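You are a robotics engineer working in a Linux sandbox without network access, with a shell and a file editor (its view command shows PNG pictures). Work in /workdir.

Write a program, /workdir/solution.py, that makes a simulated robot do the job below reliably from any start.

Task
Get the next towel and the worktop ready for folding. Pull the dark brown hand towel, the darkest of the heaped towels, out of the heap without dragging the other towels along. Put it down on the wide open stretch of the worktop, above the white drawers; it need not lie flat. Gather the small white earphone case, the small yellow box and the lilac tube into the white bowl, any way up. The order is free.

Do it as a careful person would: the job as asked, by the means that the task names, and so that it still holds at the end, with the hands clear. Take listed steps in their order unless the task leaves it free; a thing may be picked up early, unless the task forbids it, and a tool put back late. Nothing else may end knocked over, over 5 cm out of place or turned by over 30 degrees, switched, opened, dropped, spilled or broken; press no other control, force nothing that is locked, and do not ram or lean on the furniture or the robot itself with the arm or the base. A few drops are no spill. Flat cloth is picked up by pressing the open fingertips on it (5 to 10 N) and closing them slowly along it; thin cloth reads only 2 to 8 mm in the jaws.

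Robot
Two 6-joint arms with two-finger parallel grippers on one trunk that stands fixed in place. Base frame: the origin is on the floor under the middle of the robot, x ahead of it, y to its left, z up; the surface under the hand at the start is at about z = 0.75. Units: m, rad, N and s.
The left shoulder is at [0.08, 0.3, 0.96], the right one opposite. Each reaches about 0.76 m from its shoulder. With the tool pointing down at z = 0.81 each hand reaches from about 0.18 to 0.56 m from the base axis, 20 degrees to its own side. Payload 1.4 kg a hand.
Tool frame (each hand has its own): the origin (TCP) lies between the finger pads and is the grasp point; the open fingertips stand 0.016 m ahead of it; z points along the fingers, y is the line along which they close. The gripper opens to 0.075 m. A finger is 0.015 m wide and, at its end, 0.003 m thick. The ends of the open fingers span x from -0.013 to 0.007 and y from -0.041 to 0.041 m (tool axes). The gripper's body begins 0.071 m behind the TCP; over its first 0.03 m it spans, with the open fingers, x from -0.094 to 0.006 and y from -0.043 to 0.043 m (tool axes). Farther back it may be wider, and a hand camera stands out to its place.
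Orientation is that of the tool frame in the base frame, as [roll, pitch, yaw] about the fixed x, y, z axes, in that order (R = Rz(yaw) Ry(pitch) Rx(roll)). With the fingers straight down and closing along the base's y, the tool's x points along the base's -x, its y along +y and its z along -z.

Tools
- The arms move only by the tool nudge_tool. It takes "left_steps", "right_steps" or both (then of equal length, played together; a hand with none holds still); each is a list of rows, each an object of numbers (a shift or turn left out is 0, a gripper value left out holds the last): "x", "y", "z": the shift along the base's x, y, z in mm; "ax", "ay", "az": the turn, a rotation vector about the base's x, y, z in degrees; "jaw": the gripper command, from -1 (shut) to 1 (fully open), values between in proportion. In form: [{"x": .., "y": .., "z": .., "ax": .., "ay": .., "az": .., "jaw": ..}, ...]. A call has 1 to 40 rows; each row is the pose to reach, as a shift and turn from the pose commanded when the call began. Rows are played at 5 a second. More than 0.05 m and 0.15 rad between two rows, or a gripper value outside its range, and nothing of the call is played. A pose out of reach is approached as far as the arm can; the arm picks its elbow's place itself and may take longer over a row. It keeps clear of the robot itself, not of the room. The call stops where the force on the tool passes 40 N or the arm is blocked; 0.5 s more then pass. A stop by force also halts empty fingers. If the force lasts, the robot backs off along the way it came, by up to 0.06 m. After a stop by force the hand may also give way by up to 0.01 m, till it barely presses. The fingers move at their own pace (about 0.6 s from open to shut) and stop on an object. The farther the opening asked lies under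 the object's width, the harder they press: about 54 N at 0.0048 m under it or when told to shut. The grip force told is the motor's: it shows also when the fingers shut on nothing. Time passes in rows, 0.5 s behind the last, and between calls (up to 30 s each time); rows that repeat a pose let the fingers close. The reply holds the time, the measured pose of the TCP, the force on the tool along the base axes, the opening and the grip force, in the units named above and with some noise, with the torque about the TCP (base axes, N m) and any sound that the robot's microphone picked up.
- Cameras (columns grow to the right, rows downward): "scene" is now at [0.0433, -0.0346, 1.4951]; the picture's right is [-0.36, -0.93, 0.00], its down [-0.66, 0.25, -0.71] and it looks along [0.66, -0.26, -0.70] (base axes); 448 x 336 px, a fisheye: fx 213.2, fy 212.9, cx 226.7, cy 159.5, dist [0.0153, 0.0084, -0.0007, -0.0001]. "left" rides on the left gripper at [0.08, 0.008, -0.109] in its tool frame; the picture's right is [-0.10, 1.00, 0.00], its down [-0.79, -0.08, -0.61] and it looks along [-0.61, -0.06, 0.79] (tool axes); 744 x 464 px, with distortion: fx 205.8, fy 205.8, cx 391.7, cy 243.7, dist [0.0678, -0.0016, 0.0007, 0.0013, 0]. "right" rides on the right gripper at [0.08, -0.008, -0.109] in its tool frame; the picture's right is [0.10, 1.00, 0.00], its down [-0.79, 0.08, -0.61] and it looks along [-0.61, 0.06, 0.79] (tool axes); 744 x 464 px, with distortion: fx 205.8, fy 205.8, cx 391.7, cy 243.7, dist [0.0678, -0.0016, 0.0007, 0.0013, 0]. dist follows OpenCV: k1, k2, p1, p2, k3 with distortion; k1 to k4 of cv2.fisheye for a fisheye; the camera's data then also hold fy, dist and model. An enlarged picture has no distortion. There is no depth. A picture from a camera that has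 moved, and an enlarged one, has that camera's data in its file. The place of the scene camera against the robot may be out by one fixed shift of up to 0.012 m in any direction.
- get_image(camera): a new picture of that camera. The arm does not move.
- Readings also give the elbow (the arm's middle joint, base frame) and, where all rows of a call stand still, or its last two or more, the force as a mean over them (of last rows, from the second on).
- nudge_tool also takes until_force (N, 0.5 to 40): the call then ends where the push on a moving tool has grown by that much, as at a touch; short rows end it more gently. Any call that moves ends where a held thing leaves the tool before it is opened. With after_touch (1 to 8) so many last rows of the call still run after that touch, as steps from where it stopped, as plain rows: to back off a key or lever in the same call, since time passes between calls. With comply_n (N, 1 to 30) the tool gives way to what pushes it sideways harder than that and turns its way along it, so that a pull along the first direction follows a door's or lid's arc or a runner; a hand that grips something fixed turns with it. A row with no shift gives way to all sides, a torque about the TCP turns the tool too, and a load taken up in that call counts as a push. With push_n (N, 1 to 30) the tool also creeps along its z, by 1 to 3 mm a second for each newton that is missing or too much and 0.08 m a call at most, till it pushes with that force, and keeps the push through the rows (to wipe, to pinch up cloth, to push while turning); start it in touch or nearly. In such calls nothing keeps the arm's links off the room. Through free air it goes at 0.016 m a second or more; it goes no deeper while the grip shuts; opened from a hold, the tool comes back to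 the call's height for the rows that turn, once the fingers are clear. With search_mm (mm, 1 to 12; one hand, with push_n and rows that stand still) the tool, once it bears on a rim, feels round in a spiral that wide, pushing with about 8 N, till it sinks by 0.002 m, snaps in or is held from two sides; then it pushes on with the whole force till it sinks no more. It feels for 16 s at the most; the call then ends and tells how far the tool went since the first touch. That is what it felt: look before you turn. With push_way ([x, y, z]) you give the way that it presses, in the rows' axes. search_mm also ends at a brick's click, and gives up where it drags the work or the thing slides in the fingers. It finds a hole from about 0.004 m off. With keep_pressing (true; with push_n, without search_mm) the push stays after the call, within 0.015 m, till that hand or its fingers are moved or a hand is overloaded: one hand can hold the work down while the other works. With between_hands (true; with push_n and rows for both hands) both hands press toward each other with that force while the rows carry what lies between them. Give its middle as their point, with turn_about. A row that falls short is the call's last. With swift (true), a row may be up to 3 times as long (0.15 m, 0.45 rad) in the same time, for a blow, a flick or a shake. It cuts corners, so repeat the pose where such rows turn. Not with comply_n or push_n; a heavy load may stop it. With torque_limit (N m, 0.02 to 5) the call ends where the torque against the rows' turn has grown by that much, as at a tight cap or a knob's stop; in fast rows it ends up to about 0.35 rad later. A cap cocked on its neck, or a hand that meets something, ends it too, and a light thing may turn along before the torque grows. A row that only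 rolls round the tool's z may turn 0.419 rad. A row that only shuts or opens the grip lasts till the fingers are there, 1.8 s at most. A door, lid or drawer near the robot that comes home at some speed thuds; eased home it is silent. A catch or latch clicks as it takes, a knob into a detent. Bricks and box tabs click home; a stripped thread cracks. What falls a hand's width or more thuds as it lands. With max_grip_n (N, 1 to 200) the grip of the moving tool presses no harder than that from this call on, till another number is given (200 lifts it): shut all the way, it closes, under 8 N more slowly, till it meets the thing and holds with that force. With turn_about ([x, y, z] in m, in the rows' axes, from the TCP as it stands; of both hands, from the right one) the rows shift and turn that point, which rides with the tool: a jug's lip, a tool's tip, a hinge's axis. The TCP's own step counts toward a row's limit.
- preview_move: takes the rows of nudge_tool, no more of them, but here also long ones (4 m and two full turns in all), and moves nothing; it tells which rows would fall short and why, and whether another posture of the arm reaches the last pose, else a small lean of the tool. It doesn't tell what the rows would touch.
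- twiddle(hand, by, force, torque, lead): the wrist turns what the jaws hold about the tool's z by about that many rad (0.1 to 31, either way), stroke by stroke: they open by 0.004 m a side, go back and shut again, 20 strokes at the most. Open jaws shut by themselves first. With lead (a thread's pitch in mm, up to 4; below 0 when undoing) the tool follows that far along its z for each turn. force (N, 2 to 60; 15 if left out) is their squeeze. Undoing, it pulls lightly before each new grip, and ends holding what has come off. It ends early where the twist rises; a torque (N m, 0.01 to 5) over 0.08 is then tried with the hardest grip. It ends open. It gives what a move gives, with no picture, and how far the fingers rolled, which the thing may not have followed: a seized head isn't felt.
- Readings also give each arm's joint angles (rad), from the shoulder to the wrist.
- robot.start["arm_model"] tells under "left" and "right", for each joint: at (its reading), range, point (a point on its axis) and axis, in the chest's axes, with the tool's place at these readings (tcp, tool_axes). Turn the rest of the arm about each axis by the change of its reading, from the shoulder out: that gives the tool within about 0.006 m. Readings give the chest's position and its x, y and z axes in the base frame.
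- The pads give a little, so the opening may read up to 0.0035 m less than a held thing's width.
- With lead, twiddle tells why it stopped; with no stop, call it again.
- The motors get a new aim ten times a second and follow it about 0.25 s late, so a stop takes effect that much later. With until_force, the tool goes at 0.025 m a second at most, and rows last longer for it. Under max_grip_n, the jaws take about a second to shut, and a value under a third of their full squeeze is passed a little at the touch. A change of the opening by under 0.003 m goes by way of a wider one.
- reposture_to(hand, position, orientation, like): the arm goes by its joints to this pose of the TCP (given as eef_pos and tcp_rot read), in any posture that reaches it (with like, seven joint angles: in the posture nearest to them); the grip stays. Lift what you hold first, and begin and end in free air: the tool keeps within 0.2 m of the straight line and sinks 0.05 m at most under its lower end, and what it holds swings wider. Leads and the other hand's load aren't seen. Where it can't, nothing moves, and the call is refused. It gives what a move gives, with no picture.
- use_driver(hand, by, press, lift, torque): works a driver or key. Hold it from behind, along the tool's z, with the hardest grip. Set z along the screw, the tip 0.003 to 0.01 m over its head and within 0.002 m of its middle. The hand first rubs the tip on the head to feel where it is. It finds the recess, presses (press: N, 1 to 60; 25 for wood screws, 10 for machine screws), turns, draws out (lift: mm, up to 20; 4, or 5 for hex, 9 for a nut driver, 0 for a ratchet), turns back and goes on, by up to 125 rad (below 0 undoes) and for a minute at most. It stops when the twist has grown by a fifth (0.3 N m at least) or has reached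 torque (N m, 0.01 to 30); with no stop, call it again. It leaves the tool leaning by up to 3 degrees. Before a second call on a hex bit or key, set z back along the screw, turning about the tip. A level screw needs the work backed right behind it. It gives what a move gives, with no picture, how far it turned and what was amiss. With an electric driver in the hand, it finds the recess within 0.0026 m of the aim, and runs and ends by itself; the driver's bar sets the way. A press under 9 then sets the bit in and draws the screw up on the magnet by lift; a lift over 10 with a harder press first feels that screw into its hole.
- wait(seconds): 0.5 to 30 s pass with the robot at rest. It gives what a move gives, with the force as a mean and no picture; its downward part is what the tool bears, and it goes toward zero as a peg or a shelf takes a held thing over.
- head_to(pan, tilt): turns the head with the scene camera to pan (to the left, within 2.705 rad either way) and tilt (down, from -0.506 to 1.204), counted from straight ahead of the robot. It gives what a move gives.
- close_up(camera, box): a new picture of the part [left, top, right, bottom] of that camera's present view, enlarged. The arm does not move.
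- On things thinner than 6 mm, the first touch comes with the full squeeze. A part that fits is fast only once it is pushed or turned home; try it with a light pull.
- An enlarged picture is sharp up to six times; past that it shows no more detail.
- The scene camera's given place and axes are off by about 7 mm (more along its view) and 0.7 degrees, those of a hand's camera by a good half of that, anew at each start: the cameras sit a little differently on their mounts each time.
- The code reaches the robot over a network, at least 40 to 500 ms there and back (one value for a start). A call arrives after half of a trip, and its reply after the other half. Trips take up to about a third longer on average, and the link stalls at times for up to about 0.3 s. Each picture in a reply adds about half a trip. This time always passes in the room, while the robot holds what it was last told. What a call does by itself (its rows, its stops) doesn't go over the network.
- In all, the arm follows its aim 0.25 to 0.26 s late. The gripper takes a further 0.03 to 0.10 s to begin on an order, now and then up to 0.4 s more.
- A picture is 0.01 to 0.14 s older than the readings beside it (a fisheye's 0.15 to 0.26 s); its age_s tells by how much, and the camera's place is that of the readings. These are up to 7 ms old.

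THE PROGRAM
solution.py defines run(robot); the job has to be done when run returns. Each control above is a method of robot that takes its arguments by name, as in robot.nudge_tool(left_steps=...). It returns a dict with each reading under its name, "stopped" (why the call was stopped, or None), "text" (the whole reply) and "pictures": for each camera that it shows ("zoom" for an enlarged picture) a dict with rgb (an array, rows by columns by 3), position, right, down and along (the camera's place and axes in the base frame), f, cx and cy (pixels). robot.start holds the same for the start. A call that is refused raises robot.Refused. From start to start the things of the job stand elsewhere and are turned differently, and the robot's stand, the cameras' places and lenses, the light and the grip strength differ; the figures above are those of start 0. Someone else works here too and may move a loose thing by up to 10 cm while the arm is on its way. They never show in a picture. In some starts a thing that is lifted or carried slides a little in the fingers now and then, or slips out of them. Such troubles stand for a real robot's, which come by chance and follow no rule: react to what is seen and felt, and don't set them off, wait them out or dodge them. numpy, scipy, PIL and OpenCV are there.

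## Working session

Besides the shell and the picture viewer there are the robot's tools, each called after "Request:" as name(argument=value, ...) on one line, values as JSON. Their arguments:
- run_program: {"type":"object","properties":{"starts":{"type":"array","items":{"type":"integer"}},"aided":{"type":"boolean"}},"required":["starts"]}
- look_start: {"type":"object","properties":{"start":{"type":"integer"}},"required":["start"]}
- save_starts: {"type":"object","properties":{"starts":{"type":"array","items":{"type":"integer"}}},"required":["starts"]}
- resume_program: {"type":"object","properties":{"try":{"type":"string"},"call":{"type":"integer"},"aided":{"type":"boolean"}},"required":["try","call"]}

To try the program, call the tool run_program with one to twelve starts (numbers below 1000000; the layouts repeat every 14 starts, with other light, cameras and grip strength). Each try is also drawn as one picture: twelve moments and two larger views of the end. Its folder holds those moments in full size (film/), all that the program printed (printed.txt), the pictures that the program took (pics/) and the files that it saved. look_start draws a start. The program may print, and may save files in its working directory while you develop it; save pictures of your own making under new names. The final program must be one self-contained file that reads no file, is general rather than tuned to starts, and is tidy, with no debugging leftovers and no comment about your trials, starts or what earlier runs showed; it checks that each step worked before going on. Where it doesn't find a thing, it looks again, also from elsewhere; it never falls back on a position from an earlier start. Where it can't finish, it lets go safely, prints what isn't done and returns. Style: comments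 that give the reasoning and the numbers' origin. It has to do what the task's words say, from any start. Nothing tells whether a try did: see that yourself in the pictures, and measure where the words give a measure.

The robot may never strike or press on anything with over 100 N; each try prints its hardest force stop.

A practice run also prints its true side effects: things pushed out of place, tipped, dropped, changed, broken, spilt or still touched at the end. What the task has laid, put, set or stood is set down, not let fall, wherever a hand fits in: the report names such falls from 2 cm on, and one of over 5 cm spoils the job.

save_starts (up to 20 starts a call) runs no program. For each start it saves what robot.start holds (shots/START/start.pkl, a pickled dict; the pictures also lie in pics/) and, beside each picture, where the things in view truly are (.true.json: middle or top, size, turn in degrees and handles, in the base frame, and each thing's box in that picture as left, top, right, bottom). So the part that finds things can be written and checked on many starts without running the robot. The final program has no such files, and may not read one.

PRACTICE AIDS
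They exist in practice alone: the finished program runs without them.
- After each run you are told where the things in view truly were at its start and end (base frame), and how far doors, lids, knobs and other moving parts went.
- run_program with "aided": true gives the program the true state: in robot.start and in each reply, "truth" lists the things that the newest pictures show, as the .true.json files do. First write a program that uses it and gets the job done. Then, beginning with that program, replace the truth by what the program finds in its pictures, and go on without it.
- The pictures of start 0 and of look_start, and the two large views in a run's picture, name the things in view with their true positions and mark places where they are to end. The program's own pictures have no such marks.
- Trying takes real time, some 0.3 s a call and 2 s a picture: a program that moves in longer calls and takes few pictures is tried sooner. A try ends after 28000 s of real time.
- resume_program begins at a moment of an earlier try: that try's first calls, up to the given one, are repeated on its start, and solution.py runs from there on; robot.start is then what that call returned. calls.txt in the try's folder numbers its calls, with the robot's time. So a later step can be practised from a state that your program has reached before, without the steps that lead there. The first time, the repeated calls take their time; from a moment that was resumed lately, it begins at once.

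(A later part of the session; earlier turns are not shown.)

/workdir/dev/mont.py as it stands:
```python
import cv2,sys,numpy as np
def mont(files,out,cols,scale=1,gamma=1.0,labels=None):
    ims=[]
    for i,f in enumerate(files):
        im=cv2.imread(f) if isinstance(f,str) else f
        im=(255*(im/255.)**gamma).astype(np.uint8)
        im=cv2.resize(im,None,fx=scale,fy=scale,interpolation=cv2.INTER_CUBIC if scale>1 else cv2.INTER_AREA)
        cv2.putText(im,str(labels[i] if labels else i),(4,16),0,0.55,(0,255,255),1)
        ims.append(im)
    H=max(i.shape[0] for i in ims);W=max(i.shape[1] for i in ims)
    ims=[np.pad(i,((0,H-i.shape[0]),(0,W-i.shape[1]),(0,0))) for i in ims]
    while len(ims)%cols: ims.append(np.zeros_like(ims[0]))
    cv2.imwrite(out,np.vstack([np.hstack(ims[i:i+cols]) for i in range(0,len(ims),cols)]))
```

Request:
run_program(starts=[4001,4002,4003,4004,4005,4006,4007,4008,4009,4010,4011,4012])

```text
start 4001: the program ran to its end; ended at 167 s after 119 calls; force stops 0; side effects: none; picture: runs/033_start4001/film.png
truly, at the start (base frame, m): dark brown hand towel middle [0.274, -0.77, 0.763], its own corners [[0.238, -0.922, 0.753], [0.108, -0.651, 0.754], [0.108, -0.721, 0.754], [0.205, -0.925, 0.759]], 27% lying open; folding top top [0.537, -0.311, 0.75], turned -135.0 degrees; white earphone case middle [0.308, -0.18, 0.763], turned 168.0 degrees; white bowl middle [0.482, -0.003, 0.781], turned 39.0 degrees; yellow plaster box middle [0.319, -0.074, 0.763], turned 58.0 degrees; lilac hand cream tube middle [0.35, -0.255, 0.758], turned -140.0 degrees; top white drawer unit drawer middle [0.318, -0.275, 0.639], slid to 0.0 (shut 0.0, open 0.475)
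truly, at the end (base frame, m): dark brown hand towel middle [0.608, -0.427, 0.779], its own corners [[0.659, -0.467, 0.753], [0.595, -0.343, 0.753], [0.557, -0.421, 0.753], [0.714, -0.458, 0.753]], 20% lying open; folding top top [0.537, -0.311, 0.75], turned -135.0 degrees; white earphone case middle [0.485, -0.021, 0.77], turned -168.0 degrees; white bowl middle [0.482, -0.003, 0.781], turned 39.0 degrees; yellow plaster box middle [0.465, 0.019, 0.774], turned 122.0 degrees; lilac hand cream tube middle [0.473, -0.026, 0.792], turned -68.0 degrees; slate grey hand towel middle [0.142, -0.726, 0.804], its own corners [[0.291, -0.784, 0.815], [0.015, -0.576, 0.734], [-0.055, -0.705, 0.819], [0.166, -0.94, 0.753]], 26% lying open; dark mauve bath towel middle [0.115, -0.789, 0.783], its own corners [[0.372, -0.761, 0.754], [-0.107, -0.792, 0.753], [-0.092, -0.699, 0.808], [0.337, -0.711, 0.827]], 12% lying open; black brush case middle [-0.213, -0.649, 0.788], turned -135.0 degrees; mauve grey bath towel middle [0.089, -0.883, 0.814], its own corners [[0.336, -0.822, 0.754], [-0.129, -0.743, 0.811], [-0.147, -0.826, 0.814], [0.343, -0.844, 0.831]], 13% lying open; clear box lid middle [-0.272, -0.701, 0.833], turned to -0.0 degrees (shut 0.0, open 100.0); grey make-up box middle [-0.259, -0.694, 0.786], turned -135.0 degrees; clear storage box middle [-0.271, -0.702, 0.79], turned -135.0 degrees; face towel carton middle [-0.312, -0.752, 0.789], turned -135.0 degrees; black lipstick middle [-0.007, -1.006, 0.825], turned -35.0 degrees
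truly, parts that move: top white drawer unit drawer slides from 0 (shut) to 475 (open) mm: 0 at the start, 0 to 0 on the way, 0 at the end; clear box lid turns from 0 (shut) to 100 (open) degrees: -0 at the start, -0 to -0 on the way, -0 at the end; second white drawer unit drawer slides from 0 (shut) to 475 (open) mm: -0 at the start, -0 to -0 on the way, -0 at the end; third white drawer unit drawer slides from 0 (shut) to 475 (open) mm: 0 at the start, 0 to 0 on the way, 0 at the end; trolley castor turns from 0 (shut) to 360 (open) degrees: 0 at the start, 0 to 0 on the way, 0 at the end; trolley wheel turns from 0 (shut) to 360 (open) degrees: 0 at the start, 0 to 0 on the way, 0 at the end; right white cupboard door turns from 0 (shut) to 108 (open) degrees: 0 at the start, 0 to 0 on the way, 0 at the end; left arm of the rose gold glasses turns from 0 (shut) to 90 (open) degrees: 0.5 at the start, 0.5 to 0.8 on the way, 0.8 at the end
Done.

start 4002: the program ran to its end; ended at 180 s after 136 calls; force stops 0; side effects: none; picture: runs/033_start4002/film.png
truly, at the start (base frame, m): dark brown hand towel middle [0.309, -0.735, 0.763], its own corners [[0.274, -0.887, 0.753], [0.143, -0.615, 0.754], [0.143, -0.685, 0.754], [0.241, -0.89, 0.759]], 27% lying open; folding top top [0.573, -0.276, 0.75], turned -135.0 degrees; white earphone case middle [0.391, -0.107, 0.763], turned 41.0 degrees; white bowl middle [0.52, 0.151, 0.781], turned -58.0 degrees; yellow plaster box middle [0.336, -0.057, 0.763], turned 147.0 degrees; lilac hand cream tube middle [0.508, -0.115, 0.758], turned 22.0 degrees; top white drawer unit drawer middle [0.353, -0.24, 0.639], slid to 0.0 (shut 0.0, open 0.475)
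truly, at the end (base frame, m): dark brown hand towel middle [0.657, -0.313, 0.783], its own corners [[0.703, -0.366, 0.753], [0.648, -0.211, 0.753], [0.591, -0.294, 0.753], [0.734, -0.352, 0.755]], 17% lying open; white earphone case middle [0.526, 0.134, 0.77], turned 18.0 degrees; white bowl middle [0.52, 0.151, 0.781], turned -58.0 degrees; yellow plaster box middle [0.521, 0.174, 0.774], turned -63.0 degrees; lilac hand cream tube middle [0.504, 0.126, 0.792], turned -58.0 degrees; slate grey hand towel middle [0.178, -0.689, 0.804], its own corners [[0.328, -0.748, 0.815], [0.049, -0.541, 0.734], [-0.02, -0.67, 0.819], [0.202, -0.904, 0.753]], 26% lying open; dark mauve bath towel middle [0.152, -0.754, 0.783], its own corners [[0.411, -0.731, 0.754], [-0.071, -0.757, 0.753], [-0.057, -0.664, 0.808], [0.375, -0.678, 0.827]], 12% lying open; black brush case middle [-0.178, -0.614, 0.788], turned -135.0 degrees; mauve grey bath towel middle [0.125, -0.848, 0.815], its own corners [[0.375, -0.79, 0.754], [-0.094, -0.707, 0.811], [-0.111, -0.791, 0.814], [0.378, -0.809, 0.83]], 13% lying open; clear box lid middle [-0.237, -0.666, 0.833], turned to -0.0 degrees (shut 0.0, open 100.0); grey make-up box middle [-0.223, -0.659, 0.786], turned -135.0 degrees; clear storage box middle [-0.235, -0.667, 0.79], turned -135.0 degrees; face towel carton middle [-0.276, -0.716, 0.789], turned -135.0 degrees; black lipstick middle [0.028, -0.97, 0.825], turned -35.0 degrees; black hair clip middle [-0.187, -0.873, 0.758], turned -151.0 degrees; blue tub lid middle [0.021, -0.993, 0.814], turned -135.0 degrees
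truly, parts that move: top white drawer unit drawer slides from 0 (shut) to 475 (open) mm: 0 at the start, 0 to 0 on the way, 0 at the end; clear box lid turns from 0 (shut) to 100 (open) degrees: -0 at the start, -0 to -0 on the way, -0 at the end; second white drawer unit drawer slides from 0 (shut) to 475 (open) mm: -0 at the start, -0 to -0 on the way, -0 at the end; third white drawer unit drawer slides from 0 (shut) to 475 (open) mm: 0 at the start, 0 to 0 on the way, 0 at the end; trolley castor turns from 0 (shut) to 360 (open) degrees: 0 at the start, 0 to 0 on the way, 0 at the end; trolley wheel turns from 0 (shut) to 360 (open) degrees: 0 at the start, 0 to 0 on the way, 0 at the end; right white cupboard door turns from 0 (shut) to 108 (open) degrees: 0 at the start, 0 to 0 on the way, 0 at the end; left arm of the rose gold glasses turns from 0 (shut) to 90 (open) degrees: 0.5 at the start, 0.5 to 0.7 on the way, 0.7 at the end
Done.

start 4003: the program ran to its end; ended at 162 s after 123 calls; force stops 0; side effects: none; picture: runs/033_start4003/film.png
truly, at the start (base frame, m): dark brown hand towel middle [0.274, -0.77, 0.763], its own corners [[0.238, -0.922, 0.753], [0.108, -0.651, 0.754], [0.108, -0.721, 0.754], [0.205, -0.925, 0.759]], 27% lying open; folding top top [0.537, -0.311, 0.75], turned -135.0 degrees; white earphone case middle [0.319, -0.066, 0.763], turned 61.0 degrees; white bowl middle [0.506, 0.062, 0.781], turned 69.0 degrees; yellow plaster box middle [0.308, -0.165, 0.763], turned 118.0 degrees; lilac hand cream tube middle [0.442, -0.22, 0.758], turned 7.0 degrees; top white drawer unit drawer middle [0.318, -0.275, 0.639], slid to 0.0 (shut 0.0, open 0.475)
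truly, at the end (base frame, m): dark brown hand towel middle [0.61, -0.377, 0.781], its own corners [[0.702, -0.27, 0.753], [0.558, -0.339, 0.753], [0.535, -0.359, 0.753], [0.662, -0.436, 0.753]], 21% lying open; folding top top [0.537, -0.311, 0.75], turned -135.0 degrees; white earphone case middle [0.507, 0.08, 0.77], turned 178.0 degrees; white bowl middle [0.506, 0.062, 0.781], turned 68.0 degrees; yellow plaster box middle [0.51, 0.046, 0.773], turned 122.0 degrees; lilac hand cream tube middle [0.483, 0.059, 0.793], turned -52.0 degrees; slate grey hand towel middle [0.142, -0.722, 0.804], its own corners [[0.291, -0.777, 0.816], [0.013, -0.577, 0.733], [-0.056, -0.705, 0.819], [0.168, -0.936, 0.753]], 26% lying open; dark mauve bath towel middle [0.115, -0.787, 0.783], its own corners [[0.372, -0.754, 0.754], [-0.107, -0.793, 0.753], [-0.092, -0.699, 0.808], [0.337, -0.706, 0.826]], 12% lying open; black brush case middle [-0.213, -0.649, 0.788], turned -135.0 degrees; mauve grey bath towel middle [0.09, -0.882, 0.814], its own corners [[0.338, -0.816, 0.755], [-0.13, -0.743, 0.811], [-0.146, -0.826, 0.814], [0.343, -0.839, 0.827]], 13% lying open; clear box lid middle [-0.272, -0.701, 0.833], turned to -0.0 degrees (shut 0.0, open 100.0); grey make-up box middle [-0.259, -0.694, 0.786], turned -135.0 degrees; clear storage box middle [-0.271, -0.702, 0.79], turned -135.0 degrees; face towel carton middle [-0.312, -0.752, 0.789], turned -135.0 degrees; black lipstick middle [-0.007, -1.006, 0.825], turned -35.0 degrees
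truly, parts that move: top white drawer unit drawer slides from 0 (shut) to 475 (open) mm: 0 at the start, 0 to 0 on the way, 0 at the end; clear box lid turns from 0 (shut) to 100 (open) degrees: -0 at the start, -0 to -0 on the way, -0 at the end; second white drawer unit drawer slides from 0 (shut) to 475 (open) mm: -0 at the start, -0 to -0 on the way, -0 at the end; trolley castor turns from 0 (shut) to 360 (open) degrees: 0 at the start, 0 to 0 on the way, 0 at the end; trolley wheel turns from 0 (shut) to 360 (open) degrees: 0 at the start, 0 to 0 on the way, 0 at the end; right white cupboard door turns from 0 (shut) to 108 (open) degrees: 0 at the start, 0 to 0 on the way, 0 at the end; third white drawer unit drawer slides from 0 (shut) to 475 (open) mm: 0 at the start, 0 to 0 on the way, 0 at the end; left arm of the rose gold glasses turns from 0 (shut) to 90 (open) degrees: 0.5 at the start, 0.5 to 0.7 on the way, 0.7 at the end
Done.

start 4004: the program ran to its end; ended at 159 s after 121 calls; force stops 0; side effects: none; picture: runs/033_start4004/film.png
truly, at the start (base frame, m): dark brown hand towel middle [0.38, -0.735, 0.763], its own corners [[0.344, -0.887, 0.753], [0.214, -0.615, 0.754], [0.214, -0.685, 0.754], [0.311, -0.89, 0.759]], 27% lying open; folding top top [0.643, -0.276, 0.75], turned -135.0 degrees; white earphone case middle [0.285, -0.19, 0.763], turned -94.0 degrees; white bowl middle [0.643, -0.007, 0.781], turned -120.0 degrees; yellow plaster box middle [0.438, -0.081, 0.763], turned 50.0 degrees; lilac hand cream tube middle [0.531, -0.249, 0.758], turned 174.0 degrees; top white drawer unit drawer middle [0.424, -0.24, 0.639], slid to 0.0 (shut 0.0, open 0.475)
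truly, at the end (base frame, m): dark brown hand towel middle [0.581, -0.338, 0.784], its own corners [[0.636, -0.368, 0.753], [0.564, -0.27, 0.754], [0.501, -0.326, 0.753], [0.698, -0.366, 0.753]], 17% lying open; folding top top [0.643, -0.276, 0.75], turned -135.0 degrees; white earphone case middle [0.647, -0.023, 0.77], turned -174.0 degrees; white bowl middle [0.643, -0.006, 0.781], turned -119.0 degrees; yellow plaster box middle [0.64, 0.024, 0.776], turned 117.0 degrees; lilac hand cream tube middle [0.628, -0.023, 0.792], turned 104.0 degrees; black brush case middle [-0.107, -0.614, 0.788], turned -135.0 degrees; clear box lid middle [-0.166, -0.666, 0.833], turned to -0.0 degrees (shut 0.0, open 100.0); grey make-up box middle [-0.153, -0.659, 0.786], turned -135.0 degrees; slate grey hand towel middle [0.248, -0.69, 0.805], its own corners [[0.399, -0.748, 0.816], [0.12, -0.541, 0.734], [0.051, -0.67, 0.819], [0.273, -0.903, 0.753]], 26% lying open; clear storage box middle [-0.165, -0.667, 0.79], turned -135.0 degrees; dark mauve bath towel middle [0.222, -0.753, 0.783], its own corners [[0.48, -0.723, 0.754], [-0.001, -0.757, 0.753], [0.014, -0.664, 0.808], [0.446, -0.676, 0.824]], 12% lying open; face towel carton middle [-0.206, -0.716, 0.789], turned -135.0 degrees; mauve grey bath towel middle [0.196, -0.847, 0.814], its own corners [[0.444, -0.786, 0.754], [-0.024, -0.708, 0.811], [-0.041, -0.791, 0.814], [0.45, -0.809, 0.828]], 13% lying open; black hair clip middle [-0.116, -0.873, 0.758], turned -151.0 degrees; pale blue case lid middle [-0.054, -0.956, 0.805], turned to -0.0 degrees (shut 0.0, open 100.0)
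truly, parts that move: top white drawer unit drawer slides from 0 (shut) to 475 (open) mm: 0 at the start, 0 to 0 on the way, 0 at the end; clear box lid turns from 0 (shut) to 100 (open) degrees: -0 at the start, -0 to -0 on the way, -0 at the end; pale blue case lid turns from 0 (shut) to 100 (open) degrees: -0 at the start, -0 to -0 on the way, -0 at the end; second white drawer unit drawer slides from 0 (shut) to 475 (open) mm: -0 at the start, -0 to -0 on the way, -0 at the end; third white drawer unit drawer slides from 0 (shut) to 475 (open) mm: 0 at the start, 0 to 0 on the way, 0 at the end; trolley castor turns from 0 (shut) to 360 (open) degrees: 0 at the start, 0 to 0 on the way, 0 at the end; trolley wheel turns from 0 (shut) to 360 (open) degrees: 0 at the start, 0 to 0 on the way, 0 at the end; right white cupboard door turns from 0 (shut) to 108 (open) degrees: 0 at the start, 0 to 0 on the way, 0 at the end
Done.

start 4005: the program ran to its end; ended at 149 s after 119 calls; force stops 0; side effects: none; picture: runs/033_start4005/film.png
truly, at the start (base frame, m): dark brown hand towel middle [0.38, -0.735, 0.763], its own corners [[0.344, -0.887, 0.753], [0.214, -0.615, 0.754], [0.214, -0.685, 0.754], [0.311, -0.89, 0.759]], 27% lying open; folding top top [0.643, -0.276, 0.75], turned -135.0 degrees; white earphone case middle [0.38, -0.197, 0.763], turned 174.0 degrees; white bowl middle [0.556, 0.001, 0.781], turned -138.0 degrees; yellow plaster box middle [0.444, -0.16, 0.763], turned 71.0 degrees; lilac hand cream tube middle [0.329, -0.117, 0.758], turned 102.0 degrees; top white drawer unit drawer middle [0.424, -0.24, 0.639], slid to 0.0 (shut 0.0, open 0.475)
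truly, at the end (base frame, m): dark brown hand towel middle [0.635, -0.349, 0.782], its own corners [[0.762, -0.249, 0.754], [0.56, -0.387, 0.753], [0.633, -0.426, 0.753], [0.726, -0.354, 0.754]], 18% lying open; folding top top [0.643, -0.276, 0.75], turned -135.0 degrees; white earphone case middle [0.551, -0.009, 0.77], turned -171.0 degrees; white bowl middle [0.556, 0.001, 0.781], turned -138.0 degrees; yellow plaster box middle [0.541, 0.036, 0.778], turned 128.0 degrees; lilac hand cream tube middle [0.533, -0.014, 0.792], turned 125.0 degrees; black brush case middle [-0.107, -0.614, 0.788], turned -135.0 degrees; clear box lid middle [-0.166, -0.666, 0.833], turned to -0.0 degrees (shut 0.0, open 100.0); grey make-up box middle [-0.153, -0.659, 0.786], turned -135.0 degrees; slate grey hand towel middle [0.25, -0.689, 0.804], its own corners [[0.401, -0.747, 0.817], [0.121, -0.541, 0.734], [0.051, -0.67, 0.819], [0.274, -0.903, 0.753]], 26% lying open; clear storage box middle [-0.165, -0.667, 0.79], turned -135.0 degrees; dark mauve bath towel middle [0.223, -0.754, 0.783], its own corners [[0.484, -0.738, 0.754], [-0.001, -0.757, 0.753], [0.013, -0.664, 0.808], [0.45, -0.677, 0.824]], 12% lying open; face towel carton middle [-0.206, -0.716, 0.789], turned -135.0 degrees; mauve grey bath towel middle [0.196, -0.848, 0.815], its own corners [[0.447, -0.788, 0.755], [-0.024, -0.708, 0.811], [-0.04, -0.791, 0.814], [0.45, -0.81, 0.83]], 13% lying open; black hair clip middle [-0.116, -0.873, 0.758], turned -151.0 degrees; black lipstick middle [0.099, -0.97, 0.825], turned -35.0 degrees
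truly, parts that move: top white drawer unit drawer slides from 0 (shut) to 475 (open) mm: 0 at the start, 0 to 0 on the way, 0 at the end; clear box lid turns from 0 (shut) to 100 (open) degrees: -0 at the start, -0 to -0 on the way, -0 at the end; pale blue case lid turns from 0 (shut) to 100 (open) degrees: -0 at the start, -0 to -0 on the way, -0 at the end; second white drawer unit drawer slides from 0 (shut) to 475 (open) mm: -0 at the start, -0 to -0 on the way, -0 at the end; third white drawer unit drawer slides from 0 (shut) to 475 (open) mm: 0 at the start, 0 to 0 on the way, 0 at the end; trolley castor turns from 0 (shut) to 360 (open) degrees: 0 at the start, 0 to 0 on the way, 0 at the end; trolley wheel turns from 0 (shut) to 360 (open) degrees: 0 at the start, 0 to 0 on the way, 0 at the end; right white cupboard door turns from 0 (shut) to 108 (open) degrees: 0 at the start, 0 to 0 on the way, 0 at the end
Done.

start 4006: the program ran to its end; ended at 184 s after 134 calls; force stops 0; side effects: none; picture: runs/033_start4006/film.png
truly, at the start (base frame, m): dark brown hand towel middle [0.274, -0.77, 0.763], its own corners [[0.238, -0.922, 0.753], [0.107, -0.651, 0.754], [0.108, -0.721, 0.754], [0.205, -0.925, 0.759]], 27% lying open; folding top top [0.537, -0.311, 0.75], turned -135.0 degrees; white earphone case middle [0.234, -0.282, 0.763], turned -80.0 degrees; white bowl middle [0.485, 0.066, 0.781], turned 85.0 degrees; yellow plaster box middle [0.353, -0.076, 0.763], turned 140.0 degrees; lilac hand cream tube middle [0.457, -0.179, 0.758], turned 129.0 degrees; top white drawer unit drawer middle [0.318, -0.275, 0.639], slid to 0.0 (shut 0.0, open 0.475); slate grey hand towel middle [0.136, -0.734, 0.816],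 its own corners [[0.277, -0.812, 0.837], [0.016, -0.576, 0.735], [-0.055, -0.704, 0.819], [0.158, -0.957, 0.753]], 26% lying open
truly, at the end (base frame, m): dark brown hand towel middle [0.586, -0.359, 0.782], its own corners [[0.641, -0.301, 0.753], [0.515, -0.338, 0.753], [0.529, -0.382, 0.754], [0.7, -0.33, 0.753]], 19% lying open; folding top top [0.537, -0.311, 0.75], turned -135.0 degrees; white earphone case middle [0.487, 0.052, 0.77], turned 15.0 degrees; white bowl middle [0.485, 0.067, 0.781], turned 85.0 degrees; yellow plaster box middle [0.483, 0.091, 0.775], turned -59.0 degrees; lilac hand cream tube middle [0.468, 0.054, 0.793], turned 131.0 degrees; slate grey hand towel middle [0.143, -0.725, 0.804], its own corners [[0.293, -0.784, 0.815], [0.015, -0.576, 0.734], [-0.055, -0.705, 0.819], [0.165, -0.941, 0.753]], 26% lying open; dark mauve bath towel middle [0.116, -0.79, 0.783], its own corners [[0.378, -0.772, 0.754], [-0.107, -0.792, 0.753], [-0.092, -0.699, 0.808], [0.34, -0.715, 0.825]], 12% lying open; black brush case middle [-0.214, -0.649, 0.788], turned -135.0 degrees; mauve grey bath towel middle [0.089, -0.884, 0.814], its own corners [[0.34, -0.83, 0.754], [-0.129, -0.742, 0.811], [-0.147, -0.826, 0.813], [0.342, -0.845, 0.83]], 13% lying open; clear box lid middle [-0.272, -0.701, 0.833], turned to -0.0 degrees (shut 0.0, open 100.0); grey make-up box middle [-0.259, -0.694, 0.786], turned -135.0 degrees; clear storage box middle [-0.271, -0.702, 0.79], turned -135.0 degrees; face towel carton middle [-0.312, -0.752, 0.789], turned -135.0 degrees
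truly, parts that move: top white drawer unit drawer slides from 0 (shut) to 475 (open) mm: 0 at the start, 0 to 0 on the way, 0 at the end; clear box lid turns from 0 (shut) to 100 (open) degrees: -0 at the start, -0 to -0 on the way, -0 at the end; second white drawer unit drawer slides from 0 (shut) to 475 (open) mm: -0 at the start, -0 to -0 on the way, -0 at the end; third white drawer unit drawer slides from 0 (shut) to 475 (open) mm: 0 at the start, 0 to 0 on the way, 0 at the end; trolley castor turns from 0 (shut) to 360 (open) degrees: 0 at the start, 0 to 0 on the way, 0 at the end; trolley wheel turns from 0 (shut) to 360 (open) degrees: 0 at the start, 0 to 0 on the way, 0 at the end; right white cupboard door turns from 0 (shut) to 108 (open) degrees: 0 at the start, 0 to 0 on the way, 0 at the end; left arm of the rose gold glasses turns from 0 (shut) to 90 (open) degrees: 0.5 at the start, 0.5 to 0.8 on the way, 0.8 at the end
Done.

start 4007: the program ran to its end; ended at 159 s after 121 calls; force stops 0; side effects: none; picture: runs/033_start4007/film.png
truly, at the start (base frame, m): dark brown hand towel middle [0.309, -0.735, 0.763], its own corners [[0.274, -0.887, 0.753], [0.143, -0.615, 0.754], [0.143, -0.685, 0.754], [0.241, -0.89, 0.759]], 27% lying open; folding top top [0.573, -0.276, 0.75], turned -135.0 degrees; white earphone case middle [0.366, -0.054, 0.763], turned 166.0 degrees; white bowl middle [0.508, 0.107, 0.781], turned 43.0 degrees; yellow plaster box middle [0.327, -0.173, 0.763], turned 77.0 degrees; lilac hand cream tube middle [0.487, -0.203, 0.758], turned 178.0 degrees; top white drawer unit drawer middle [0.353, -0.24, 0.639], slid to 0.0 (shut 0.0, open 0.475)
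truly, at the end (base frame, m): dark brown hand towel middle [0.576, -0.364, 0.778], its own corners [[0.61, -0.405, 0.759], [0.577, -0.283, 0.757], [0.545, -0.249, 0.755], [0.517, -0.452, 0.753]], 21% lying open; folding top top [0.573, -0.276, 0.75], turned -135.0 degrees; white earphone case middle [0.507, 0.126, 0.77], turned -176.0 degrees; white bowl middle [0.508, 0.108, 0.781], turned 44.0 degrees; yellow plaster box middle [0.514, 0.092, 0.772], turned 106.0 degrees; lilac hand cream tube middle [0.479, 0.116, 0.791], turned 120.0 degrees; slate grey hand towel middle [0.175, -0.686, 0.804], its own corners [[0.322, -0.739, 0.814], [0.045, -0.544, 0.73], [-0.02, -0.67, 0.819], [0.203, -0.902, 0.753]], 26% lying open; dark mauve bath towel middle [0.151, -0.751, 0.783], its own corners [[0.406, -0.713, 0.754], [-0.071, -0.757, 0.753], [-0.057, -0.664, 0.808], [0.368, -0.667, 0.827]], 12% lying open; black brush case middle [-0.178, -0.614, 0.788], turned -135.0 degrees; clear box lid middle [-0.237, -0.666, 0.833], turned to -0.0 degrees (shut 0.0, open 100.0); mauve grey bath towel middle [0.125, -0.846, 0.814], its own corners [[0.374, -0.784, 0.754], [-0.094, -0.708, 0.811], [-0.111, -0.791, 0.814], [0.377, -0.805, 0.826]], 13% lying open; grey make-up box middle [-0.223, -0.659, 0.786], turned -135.0 degrees; clear storage box middle [-0.235, -0.667, 0.79], turned -135.0 degrees; face towel carton middle [-0.276, -0.716, 0.789], turned -135.0 degrees; black lipstick middle [0.028, -0.97, 0.825], turned -35.0 degrees; black hair clip middle [-0.187, -0.873, 0.758], turned -151.0 degrees
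truly, parts that move: top white drawer unit drawer slides from 0 (shut) to 475 (open) mm: 0 at the start, 0 to 0 on the way, 0 at the end; clear box lid turns from 0 (shut) to 100 (open) degrees: -0 at the start, -0 to -0 on the way, -0 at the end; second white drawer unit drawer slides from 0 (shut) to 475 (open) mm: -0 at the start, -0 to -0 on the way, -0 at the end; trolley castor turns from 0 (shut) to 360 (open) degrees: 0 at the start, 0 to 0 on the way, 0 at the end; trolley wheel turns from 0 (shut) to 360 (open) degrees: 0 at the start, 0 to 0 on the way, 0 at the end; right white cupboard door turns from 0 (shut) to 108 (open) degrees: 0 at the start, 0 to 0 on the way, 0 at the end; third white drawer unit drawer slides from 0 (shut) to 475 (open) mm: 0 at the start, 0 to 0 on the way, 0 at the end; left arm of the rose gold glasses turns from 0 (shut) to 90 (open) degrees: 0.5 at the start, 0.5 to 0.7 on the way, 0.7 at the end
Done.

start 4008: the program ran to its end; ended at 151 s after 120 calls; force stops 0; side effects: none; picture: runs/033_start4008/film.png
truly, at the start (base frame, m): dark brown hand towel middle [0.738, -0.401, 0.763], its own corners [[0.821, -0.534, 0.753], [0.536, -0.434, 0.754], [0.586, -0.483, 0.754], [0.8, -0.559, 0.759]], 27% lying open; folding top top [0.6, 0.11, 0.75], turned -90.0 degrees; white earphone case middle [0.369, 0.077, 0.763], turned -94.0 degrees; white bowl middle [0.34, 0.253, 0.781], turned -16.0 degrees; yellow plaster box middle [0.293, 0.108, 0.763], turned 79.0 degrees; lilac hand cream tube middle [0.466, 0.031, 0.758], turned 61.0 degrees
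truly, at the end (base frame, m): dark brown hand towel middle [0.613, -0.017, 0.79], its own corners [[0.6, -0.041, 0.754], [0.515, 0.045, 0.754], [0.522, -0.04, 0.753], [0.646, -0.034, 0.753]], 16% lying open; folding top top [0.6, 0.11, 0.75], turned -90.0 degrees; white earphone case middle [0.348, 0.243, 0.77], turned 35.0 degrees; white bowl middle [0.34, 0.253, 0.781], turned -16.0 degrees; yellow plaster box middle [0.32, 0.271, 0.774], turned 129.0 degrees; lilac hand cream tube middle [0.356, 0.248, 0.792], turned 126.0 degrees; clear box lid middle [0.303, -0.738, 0.833], turned to -0.0 degrees (shut 0.0, open 100.0); black brush case middle [0.308, -0.66, 0.788], turned -90.0 degrees; lilac face cloth middle [-0.109, -0.801, 0.753], its own corners [[-0.272, -0.651, 0.753], [-0.259, -0.953, 0.753], [0.045, -0.945, 0.753], [0.031, -0.643, 0.753]], 100% lying open; grey make-up box middle [0.308, -0.724, 0.786], turned -90.0 degrees; clear storage box middle [0.305, -0.738, 0.79], turned -90.0 degrees; sponge middle [0.1, -0.9, 0.766]; face towel carton middle [0.311, -0.802, 0.789], turned -90.0 degrees; trolley wheel middle [0.552, 0.583, 0.765], turned to 0.0 degrees (shut 0.0, open 360.0)
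truly, parts that move: clear box lid turns from 0 (shut) to 100 (open) degrees: -0 at the start, -0 to -0 on the way, -0 at the end; trolley castor turns from 0 (shut) to 360 (open) degrees: 0 at the start, 0 to 0 on the way, 0 at the end; trolley wheel turns from 0 (shut) to 360 (open) degrees: 0 at the start, 0 to 0 on the way, 0 at the end; left arm of the rose gold glasses turns from 0 (shut) to 90 (open) degrees: 0.5 at the start, 0.5 to 0.7 on the way, 0.7 at the end; right arm of the rose gold glasses turns from 0 (shut) to 90 (open) degrees: -0 at the start, -0 to -0 on the way, -0 at the end
Done.

start 4009: the program ran to its end; ended at 180 s after 147 calls; force stops 0; side effects: none; picture: runs/033_start4009/film.png
truly, at the start (base frame, m): dark brown hand towel middle [0.274, -0.77, 0.763], its own corners [[0.238, -0.922, 0.753], [0.107, -0.651, 0.754], [0.108, -0.721, 0.754], [0.205, -0.925, 0.759]], 27% lying open; folding top top [0.537, -0.311, 0.75], turned -135.0 degrees; white earphone case middle [0.247, -0.134, 0.763], turned 66.0 degrees; white bowl middle [0.494, 0.083, 0.781], turned -142.0 degrees; yellow plaster box middle [0.334, -0.095, 0.763], turned 169.0 degrees; lilac hand cream tube middle [0.408, -0.262, 0.758], turned -147.0 degrees; top white drawer unit drawer middle [0.318, -0.275, 0.639], slid to 0.0 (shut 0.0, open 0.475); slate grey hand towel middle [0.136, -0.734, 0.816], its own corners [[0.277, -0.812, 0.837], [0.016, -0.576, 0.735], [-0.055, -0.704, 0.819], [0.158, -0.957, 0.753]], 26% lying open
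truly, at the end (base frame, m): dark brown hand towel middle [0.598, -0.377, 0.78], its own corners [[0.685, -0.451, 0.754], [0.572, -0.314, 0.753], [0.546, -0.338, 0.754], [0.711, -0.442, 0.753]], 20% lying open; folding top top [0.537, -0.311, 0.75], turned -135.0 degrees; white earphone case middle [0.493, 0.076, 0.77], turned -175.0 degrees; white bowl middle [0.493, 0.084, 0.781], turned -142.0 degrees; yellow plaster box middle [0.492, 0.112, 0.774], turned -86.0 degrees; lilac hand cream tube middle [0.473, 0.064, 0.792], turned -44.0 degrees; slate grey hand towel middle [0.144, -0.725, 0.804], its own corners [[0.295, -0.784, 0.816], [0.015, -0.576, 0.735], [-0.055, -0.705, 0.819], [0.167, -0.939, 0.753]], 26% lying open; dark mauve bath towel middle [0.118, -0.789, 0.783], its own corners [[0.38, -0.773, 0.754], [-0.107, -0.793, 0.753], [-0.093, -0.699, 0.808], [0.343, -0.715, 0.827]], 12% lying open; black brush case middle [-0.214, -0.649, 0.788], turned -135.0 degrees; mauve grey bath towel middle [0.09, -0.883, 0.815], its own corners [[0.342, -0.828, 0.754], [-0.13, -0.743, 0.811], [-0.146, -0.826, 0.814], [0.344, -0.846, 0.831]], 14% lying open; clear box lid middle [-0.272, -0.701, 0.833], turned to -0.0 degrees (shut 0.0, open 100.0); grey make-up box middle [-0.259, -0.694, 0.786], turned -135.0 degrees; clear storage box middle [-0.271, -0.702, 0.79], turned -135.0 degrees
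truly, parts that move: top white drawer unit drawer slides from 0 (shut) to 475 (open) mm: 0 at the start, 0 to 0 on the way, 0 at the end; clear box lid turns from 0 (shut) to 100 (open) degrees: -0 at the start, -0 to -0 on the way, -0 at the end; second white drawer unit drawer slides from 0 (shut) to 475 (open) mm: -0 at the start, -0 to -0 on the way, -0 at the end; third white drawer unit drawer slides from 0 (shut) to 475 (open) mm: 0 at the start, 0 to 0 on the way, 0 at the end; trolley castor turns from 0 (shut) to 360 (open) degrees: 0 at the start, 0 to 0 on the way, 0 at the end; trolley wheel turns from 0 (shut) to 360 (open) degrees: 0 at the start, 0 to 0 on the way, 0 at the end; right white cupboard door turns from 0 (shut) to 108 (open) degrees: 0 at the start, 0 to 0 on the way, 0 at the end; left arm of the rose gold glasses turns from 0 (shut) to 90 (open) degrees: 0.5 at the start, 0.5 to 0.7 on the way, 0.7 at the end
lilac tube: stopped in row 6 (right hand): the held thing left the tool; the commanded pose is now the measured one
Done.

start 4010: the program ran to its end; ended at 161 s after 119 calls; force stops 0; side effects: none; picture: runs/033_start4010/film.png
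truly, at the start (base frame, m): dark brown hand towel middle [0.274, -0.77, 0.763], its own corners [[0.238, -0.922, 0.753], [0.107, -0.651, 0.754], [0.108, -0.721, 0.754], [0.205, -0.925, 0.759]], 27% lying open; folding top top [0.537, -0.311, 0.75], turned -135.0 degrees; white earphone case middle [0.268, -0.255, 0.763], turned 116.0 degrees; white bowl middle [0.473, 0.094, 0.781], turned 142.0 degrees; yellow plaster box middle [0.351, -0.108, 0.763], turned 174.0 degrees; lilac hand cream tube middle [0.373, -0.229, 0.758], turned 76.0 degrees; top white drawer unit drawer middle [0.318, -0.275, 0.639], slid to 0.0 (shut 0.0, open 0.475)
truly, at the end (base frame, m): dark brown hand towel middle [0.625, -0.373, 0.781], its own corners [[0.652, -0.397, 0.753], [0.604, -0.288, 0.754], [0.574, -0.347, 0.753], [0.706, -0.424, 0.753]], 19% lying open; folding top top [0.537, -0.311, 0.75], turned -135.0 degrees; white earphone case middle [0.491, 0.084, 0.775], turned -165.0 degrees; white bowl middle [0.472, 0.095, 0.781], turned 140.0 degrees; yellow plaster box middle [0.472, 0.128, 0.778], turned 127.0 degrees; lilac hand cream tube middle [0.473, 0.098, 0.792], turned 121.0 degrees; slate grey hand towel middle [0.141, -0.724, 0.805], its own corners [[0.29, -0.779, 0.815], [0.013, -0.577, 0.732], [-0.056, -0.705, 0.819], [0.168, -0.936, 0.753]], 26% lying open; dark mauve bath towel middle [0.115, -0.787, 0.783], its own corners [[0.371, -0.751, 0.754], [-0.107, -0.792, 0.753], [-0.093, -0.699, 0.808], [0.336, -0.707, 0.824]], 12% lying open; black brush case middle [-0.214, -0.649, 0.788], turned -135.0 degrees; mauve grey bath towel middle [0.089, -0.882, 0.814], its own corners [[0.335, -0.815, 0.754], [-0.13, -0.743, 0.811], [-0.147, -0.826, 0.814],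 [0.342, -0.84, 0.829]], 13% lying open; clear box lid middle [-0.272, -0.701, 0.833], turned to -0.0 degrees (shut 0.0, open 100.0); grey make-up box middle [-0.259, -0.694, 0.786], turned -135.0 degrees; clear storage box middle [-0.271, -0.702, 0.79], turned -135.0 degrees; face towel carton middle [-0.312, -0.752, 0.789], turned -135.0 degrees; black lipstick middle [-0.007, -1.006, 0.825], turned -35.0 degrees
truly, parts that move: top white drawer unit drawer slides from 0 (shut) to 475 (open) mm: 0 at the start, 0 to 0 on the way, 0 at the end; clear box lid turns from 0 (shut) to 100 (open) degrees: -0 at the start, -0 to -0 on the way, -0 at the end; second white drawer unit drawer slides from 0 (shut) to 475 (open) mm: -0 at the start, -0 to -0 on the way, -0 at the end; third white drawer unit drawer slides from 0 (shut) to 475 (open) mm: 0 at the start, 0 to 0 on the way, 0 at the end; trolley castor turns from 0 (shut) to 360 (open) degrees: 0 at the start, 0 to 0 on the way, 0 at the end; trolley wheel turns from 0 (shut) to 360 (open) degrees: 0 at the start, 0 to 0 on the way, 0 at the end; right white cupboard door turns from 0 (shut) to 108 (open) degrees: 0 at the start, 0 to 0 on the way, 0 at the end; left arm of the rose gold glasses turns from 0 (shut) to 90 (open) degrees: 0.5 at the start, 0.5 to 0.7 on the way, 0.7 at the end
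Done.

start 4011: the program ran to its end; ended at 177 s after 141 calls; force stops 0; side effects: none; picture: runs/033_start4011/film.png
truly, at the start (base frame, m): dark brown hand towel middle [0.345, -0.77, 0.763], its own corners [[0.309, -0.922, 0.753], [0.178, -0.651, 0.754], [0.178, -0.721, 0.754], [0.276, -0.925, 0.759]], 27% lying open; folding top top [0.608, -0.311, 0.75], turned -135.0 degrees; white earphone case middle [0.344, -0.177, 0.763], turned -49.0 degrees; white bowl middle [0.53, 0.065, 0.781], turned -146.0 degrees; yellow plaster box middle [0.388, -0.05, 0.763], turned 98.0 degrees; lilac hand cream tube middle [0.47, -0.182, 0.758], turned -49.0 degrees; top white drawer unit drawer middle [0.388, -0.275, 0.639], slid to 0.0 (shut 0.0, open 0.475)
truly, at the end (base frame, m): dark brown hand towel middle [0.638, -0.342, 0.779], its own corners [[0.775, -0.303, 0.754], [0.602, -0.351, 0.753], [0.621, -0.416, 0.753], [0.716, -0.348, 0.753]], 19% lying open; white earphone case middle [0.526, 0.053, 0.77], turned 10.0 degrees; white bowl middle [0.53, 0.065, 0.781], turned -146.0 degrees; yellow plaster box middle [0.523, 0.092, 0.774], turned 111.0 degrees; lilac hand cream tube middle [0.501, 0.036, 0.805], turned -51.0 degrees; black brush case middle [-0.143, -0.649, 0.788], turned -135.0 degrees; slate grey hand towel middle [0.215, -0.725, 0.804], its own corners [[0.367, -0.783, 0.816], [0.086, -0.576, 0.735], [0.015, -0.705, 0.819], [0.238, -0.94, 0.753]], 26% lying open; clear box lid middle [-0.201, -0.701, 0.833], turned to -0.0 degrees (shut 0.0, open 100.0); dark mauve bath towel middle [0.188, -0.789, 0.783], its own corners [[0.452, -0.776, 0.754], [-0.036, -0.792, 0.753], [-0.022, -0.699, 0.808], [0.415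, -0.714, 0.824]], 12% lying open; grey make-up box middle [-0.188, -0.694, 0.786], turned -135.0 degrees; clear storage box middle [-0.2, -0.702, 0.79], turned -135.0 degrees; mauve grey bath towel middle [0.16, -0.883, 0.815], its own corners [[0.412, -0.827, 0.754], [-0.059, -0.743, 0.811], [-0.076, -0.826, 0.814], [0.414, -0.845, 0.832]], 14% lying open; face towel carton middle [-0.241, -0.752, 0.789], turned -135.0 degrees
truly, parts that move: top white drawer unit drawer slides from 0 (shut) to 475 (open) mm: 0 at the start, 0 to 0 on the way, 0 at the end; clear box lid turns from 0 (shut) to 100 (open) degrees: -0 at the start, -0 to -0 on the way, -0 at the end; second white drawer unit drawer slides from 0 (shut) to 475 (open) mm: -0 at the start, -0 to -0 on the way, -0 at the end; third white drawer unit drawer slides from 0 (shut) to 475 (open) mm: 0 at the start, 0 to 0 on the way, 0 at the end; trolley castor turns from 0 (shut) to 360 (open) degrees: 0 at the start, 0 to 0 on the way, 0 at the end; trolley wheel turns from 0 (shut) to 360 (open) degrees: 0 at the start, 0 to 0 on the way, 0 at the end; right white cupboard door turns from 0 (shut) to 108 (open) degrees: 0 at the start, 0 to 0 on the way, 0 at the end; left arm of the rose gold glasses turns from 0 (shut) to 90 (open) degrees: 0.5 at the start, 0.5 to 0.7 on the way, 0.7 at the end
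Done.

start 4012: the program ran to its end; ended at 220 s after 160 calls; force stops 0; side effects: none; picture: runs/033_start4012/film.png
truly, at the start (base frame, m): dark brown hand towel middle [0.309, -0.735, 0.763], its own corners [[0.274, -0.887, 0.753], [0.143, -0.615, 0.754], [0.143, -0.685, 0.754], [0.241, -0.89, 0.759]], 27% lying open; folding top top [0.573, -0.276, 0.75], turned -135.0 degrees; white earphone case middle [0.3, -0.171, 0.763], turned 60.0 degrees; white bowl middle [0.481, 0.03, 0.781], turned 47.0 degrees; yellow plaster box middle [0.374, -0.064, 0.763], turned -139.0 degrees; lilac hand cream tube middle [0.391, -0.184, 0.758], turned -147.0 degrees; top white drawer unit drawer middle [0.353, -0.24, 0.639], slid to 0.0 (shut 0.0, open 0.475)
truly, at the end (base frame, m): dark brown hand towel middle [0.638, -0.337, 0.789], its own corners [[0.745, -0.206, 0.754], [0.555, -0.303, 0.754], [0.592, -0.436, 0.754], [0.738, -0.318, 0.753]], 17% lying open; folding top top [0.573, -0.276, 0.75], turned -135.0 degrees; white earphone case middle [0.485, 0.015, 0.77], turned 7.0 degrees; white bowl middle [0.481, 0.03, 0.781], turned 47.0 degrees; yellow plaster box middle [0.479, 0.053, 0.773], turned -90.0 degrees; lilac hand cream tube middle [0.461, 0.008, 0.792], turned 127.0 degrees; slate grey hand towel middle [0.179, -0.689, 0.804], its own corners [[0.33, -0.746, 0.814], [0.05, -0.541, 0.735], [-0.02, -0.67, 0.819], [0.202, -0.904, 0.753]], 26% lying open; dark mauve bath towel middle [0.153, -0.753, 0.783], its own corners [[0.416, -0.736, 0.754], [-0.071, -0.757, 0.753], [-0.057, -0.664, 0.808], [0.379, -0.676, 0.825]], 12% lying open; black brush case middle [-0.178, -0.614, 0.788], turned -135.0 degrees; mauve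 grey bath towel middle [0.125, -0.848, 0.815], its own corners [[0.378, -0.793, 0.754], [-0.094, -0.707, 0.811], [-0.111, -0.791, 0.814], [0.378, -0.81, 0.829]], 13% lying open; clear box lid middle [-0.237, -0.666, 0.833], turned to -0.0 degrees (shut 0.0, open 100.0); grey make-up box middle [-0.223, -0.659, 0.786], turned -135.0 degrees; clear storage box middle [-0.235, -0.667, 0.79], turned -135.0 degrees; face towel carton middle [-0.276, -0.716, 0.789], turned -135.0 degrees; black lipstick middle [0.028, -0.97, 0.825], turned -35.0 degrees; black hair clip middle [-0.187, -0.873, 0.758], turned -151.0 degrees
truly, parts that move: top white drawer unit drawer slides from 0 (shut) to 475 (open) mm: 0 at the start, 0 to 0 on the way, 0 at the end; clear box lid turns from 0 (shut) to 100 (open) degrees: -0 at the start, -0 to -0 on the way, -0 at the end; second white drawer unit drawer slides from 0 (shut) to 475 (open) mm: -0 at the start, -0 to -0 on the way, -0 at the end; third white drawer unit drawer slides from 0 (shut) to 475 (open) mm: 0 at the start, 0 to 0 on the way, 0 at the end; trolley castor turns from 0 (shut) to 360 (open) degrees: 0 at the start, 0 to 0 on the way, 0 at the end; trolley wheel turns from 0 (shut) to 360 (open) degrees: 0 at the start, 0 to 0 on the way, 0 at the end; right white cupboard door turns from 0 (shut) to 108 (open) degrees: 0 at the start, 0 to 0 on the way, 0 at the end; left arm of the rose gold glasses turns from 0 (shut) to 90 (open) degrees: 0.5 at the start, 0.5 to 0.7 on the way, 0.7 at the end
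lilac tube: stopped in row 6 (right hand): the held thing left the tool; the commanded pose is now the measured one
Done.
```

```bash
cd /workdir && cp solution.py dev/final_v3.py && rm -rf src_033 && cp -r src src_033 && cat > /tmp/end.py <<'EOF'
import sys,glob,cv2; sys.path.insert(0,'dev')
from mont import mont
ds=sorted(glob.glob(sys.argv[1])); ims=[]
for d in ds:
    im=cv2.imread(sorted(glob.glob(d+'/film/*'))[-1]) if 0 else None
    f=sorted(glob.glob(d+'/pics/*_zoom.png'))
    ims.append(cv2.imread(f[-1]))
mont(ims,'/tmp/m1.png',4,0.85,0.8,[d.split('start')[-1] for d in ds])
ims=[]
for d in ds:
    f=sorted(glob.glob(d+'/pics/*_zoom.png')); sc=sorted(glob.glob(d+'/pics/*_scene.png'))[-1]
    z=[x for x in f if x<sc][-2]
    h=[x for x in sorted(glob.glob(d+'/pics/*.png')) if x<z and x.endswith(('left.png','right.png'))][-1]
    ims.append(cv2.imread(h)[30:290,250:530])
mont(ims,'/tmp/m2.png',6,1.0,0.8,[d.split('start')[-1] for d in ds])
EOF
python3 /tmp/end.py 'runs/033_*'; for r in 4009 4011 4012; do ls runs/033_start$r/pics/*.png | xargs -n1 basename | sed 's/.png//' | tr '\n' ' '; echo; done
```

```text
000_left 000_right 000_scene 007_zoom 015_left 018_left 022_left 029_left 037_left 042_left 045_left 048_left 056_left 063_left 070_right 074_right 077_right 090_zoom 095_right 099_right 102_right 107_right 110_right 114_right 121_right 128_zoom 130_zoom 133_scene 137_right 140_right 173_zoom 
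000_left 000_right 000_scene 007_zoom 012_right 016_right 022_right 027_right 031_right 035_right 042_right 050_right 060_left 063_left 067_left 074_left 081_left 091_right 094_right 098_right 103_right 106_right 113_right 120_zoom 123_zoom 125_scene 129_right 132_right 166_zoom 
000_left 000_right 000_scene 007_zoom 015_right 018_right 022_right 030_right 037_right 047_left 050_left 057_left 060_left 064_left 067_left 075_left 082_left 090_right 093_right 097_right 110_zoom 115_right 118_right 122_right 127_right 130_right 137_right 144_zoom 147_zoom 149_scene 153_right 156_right 188_zoom 
```

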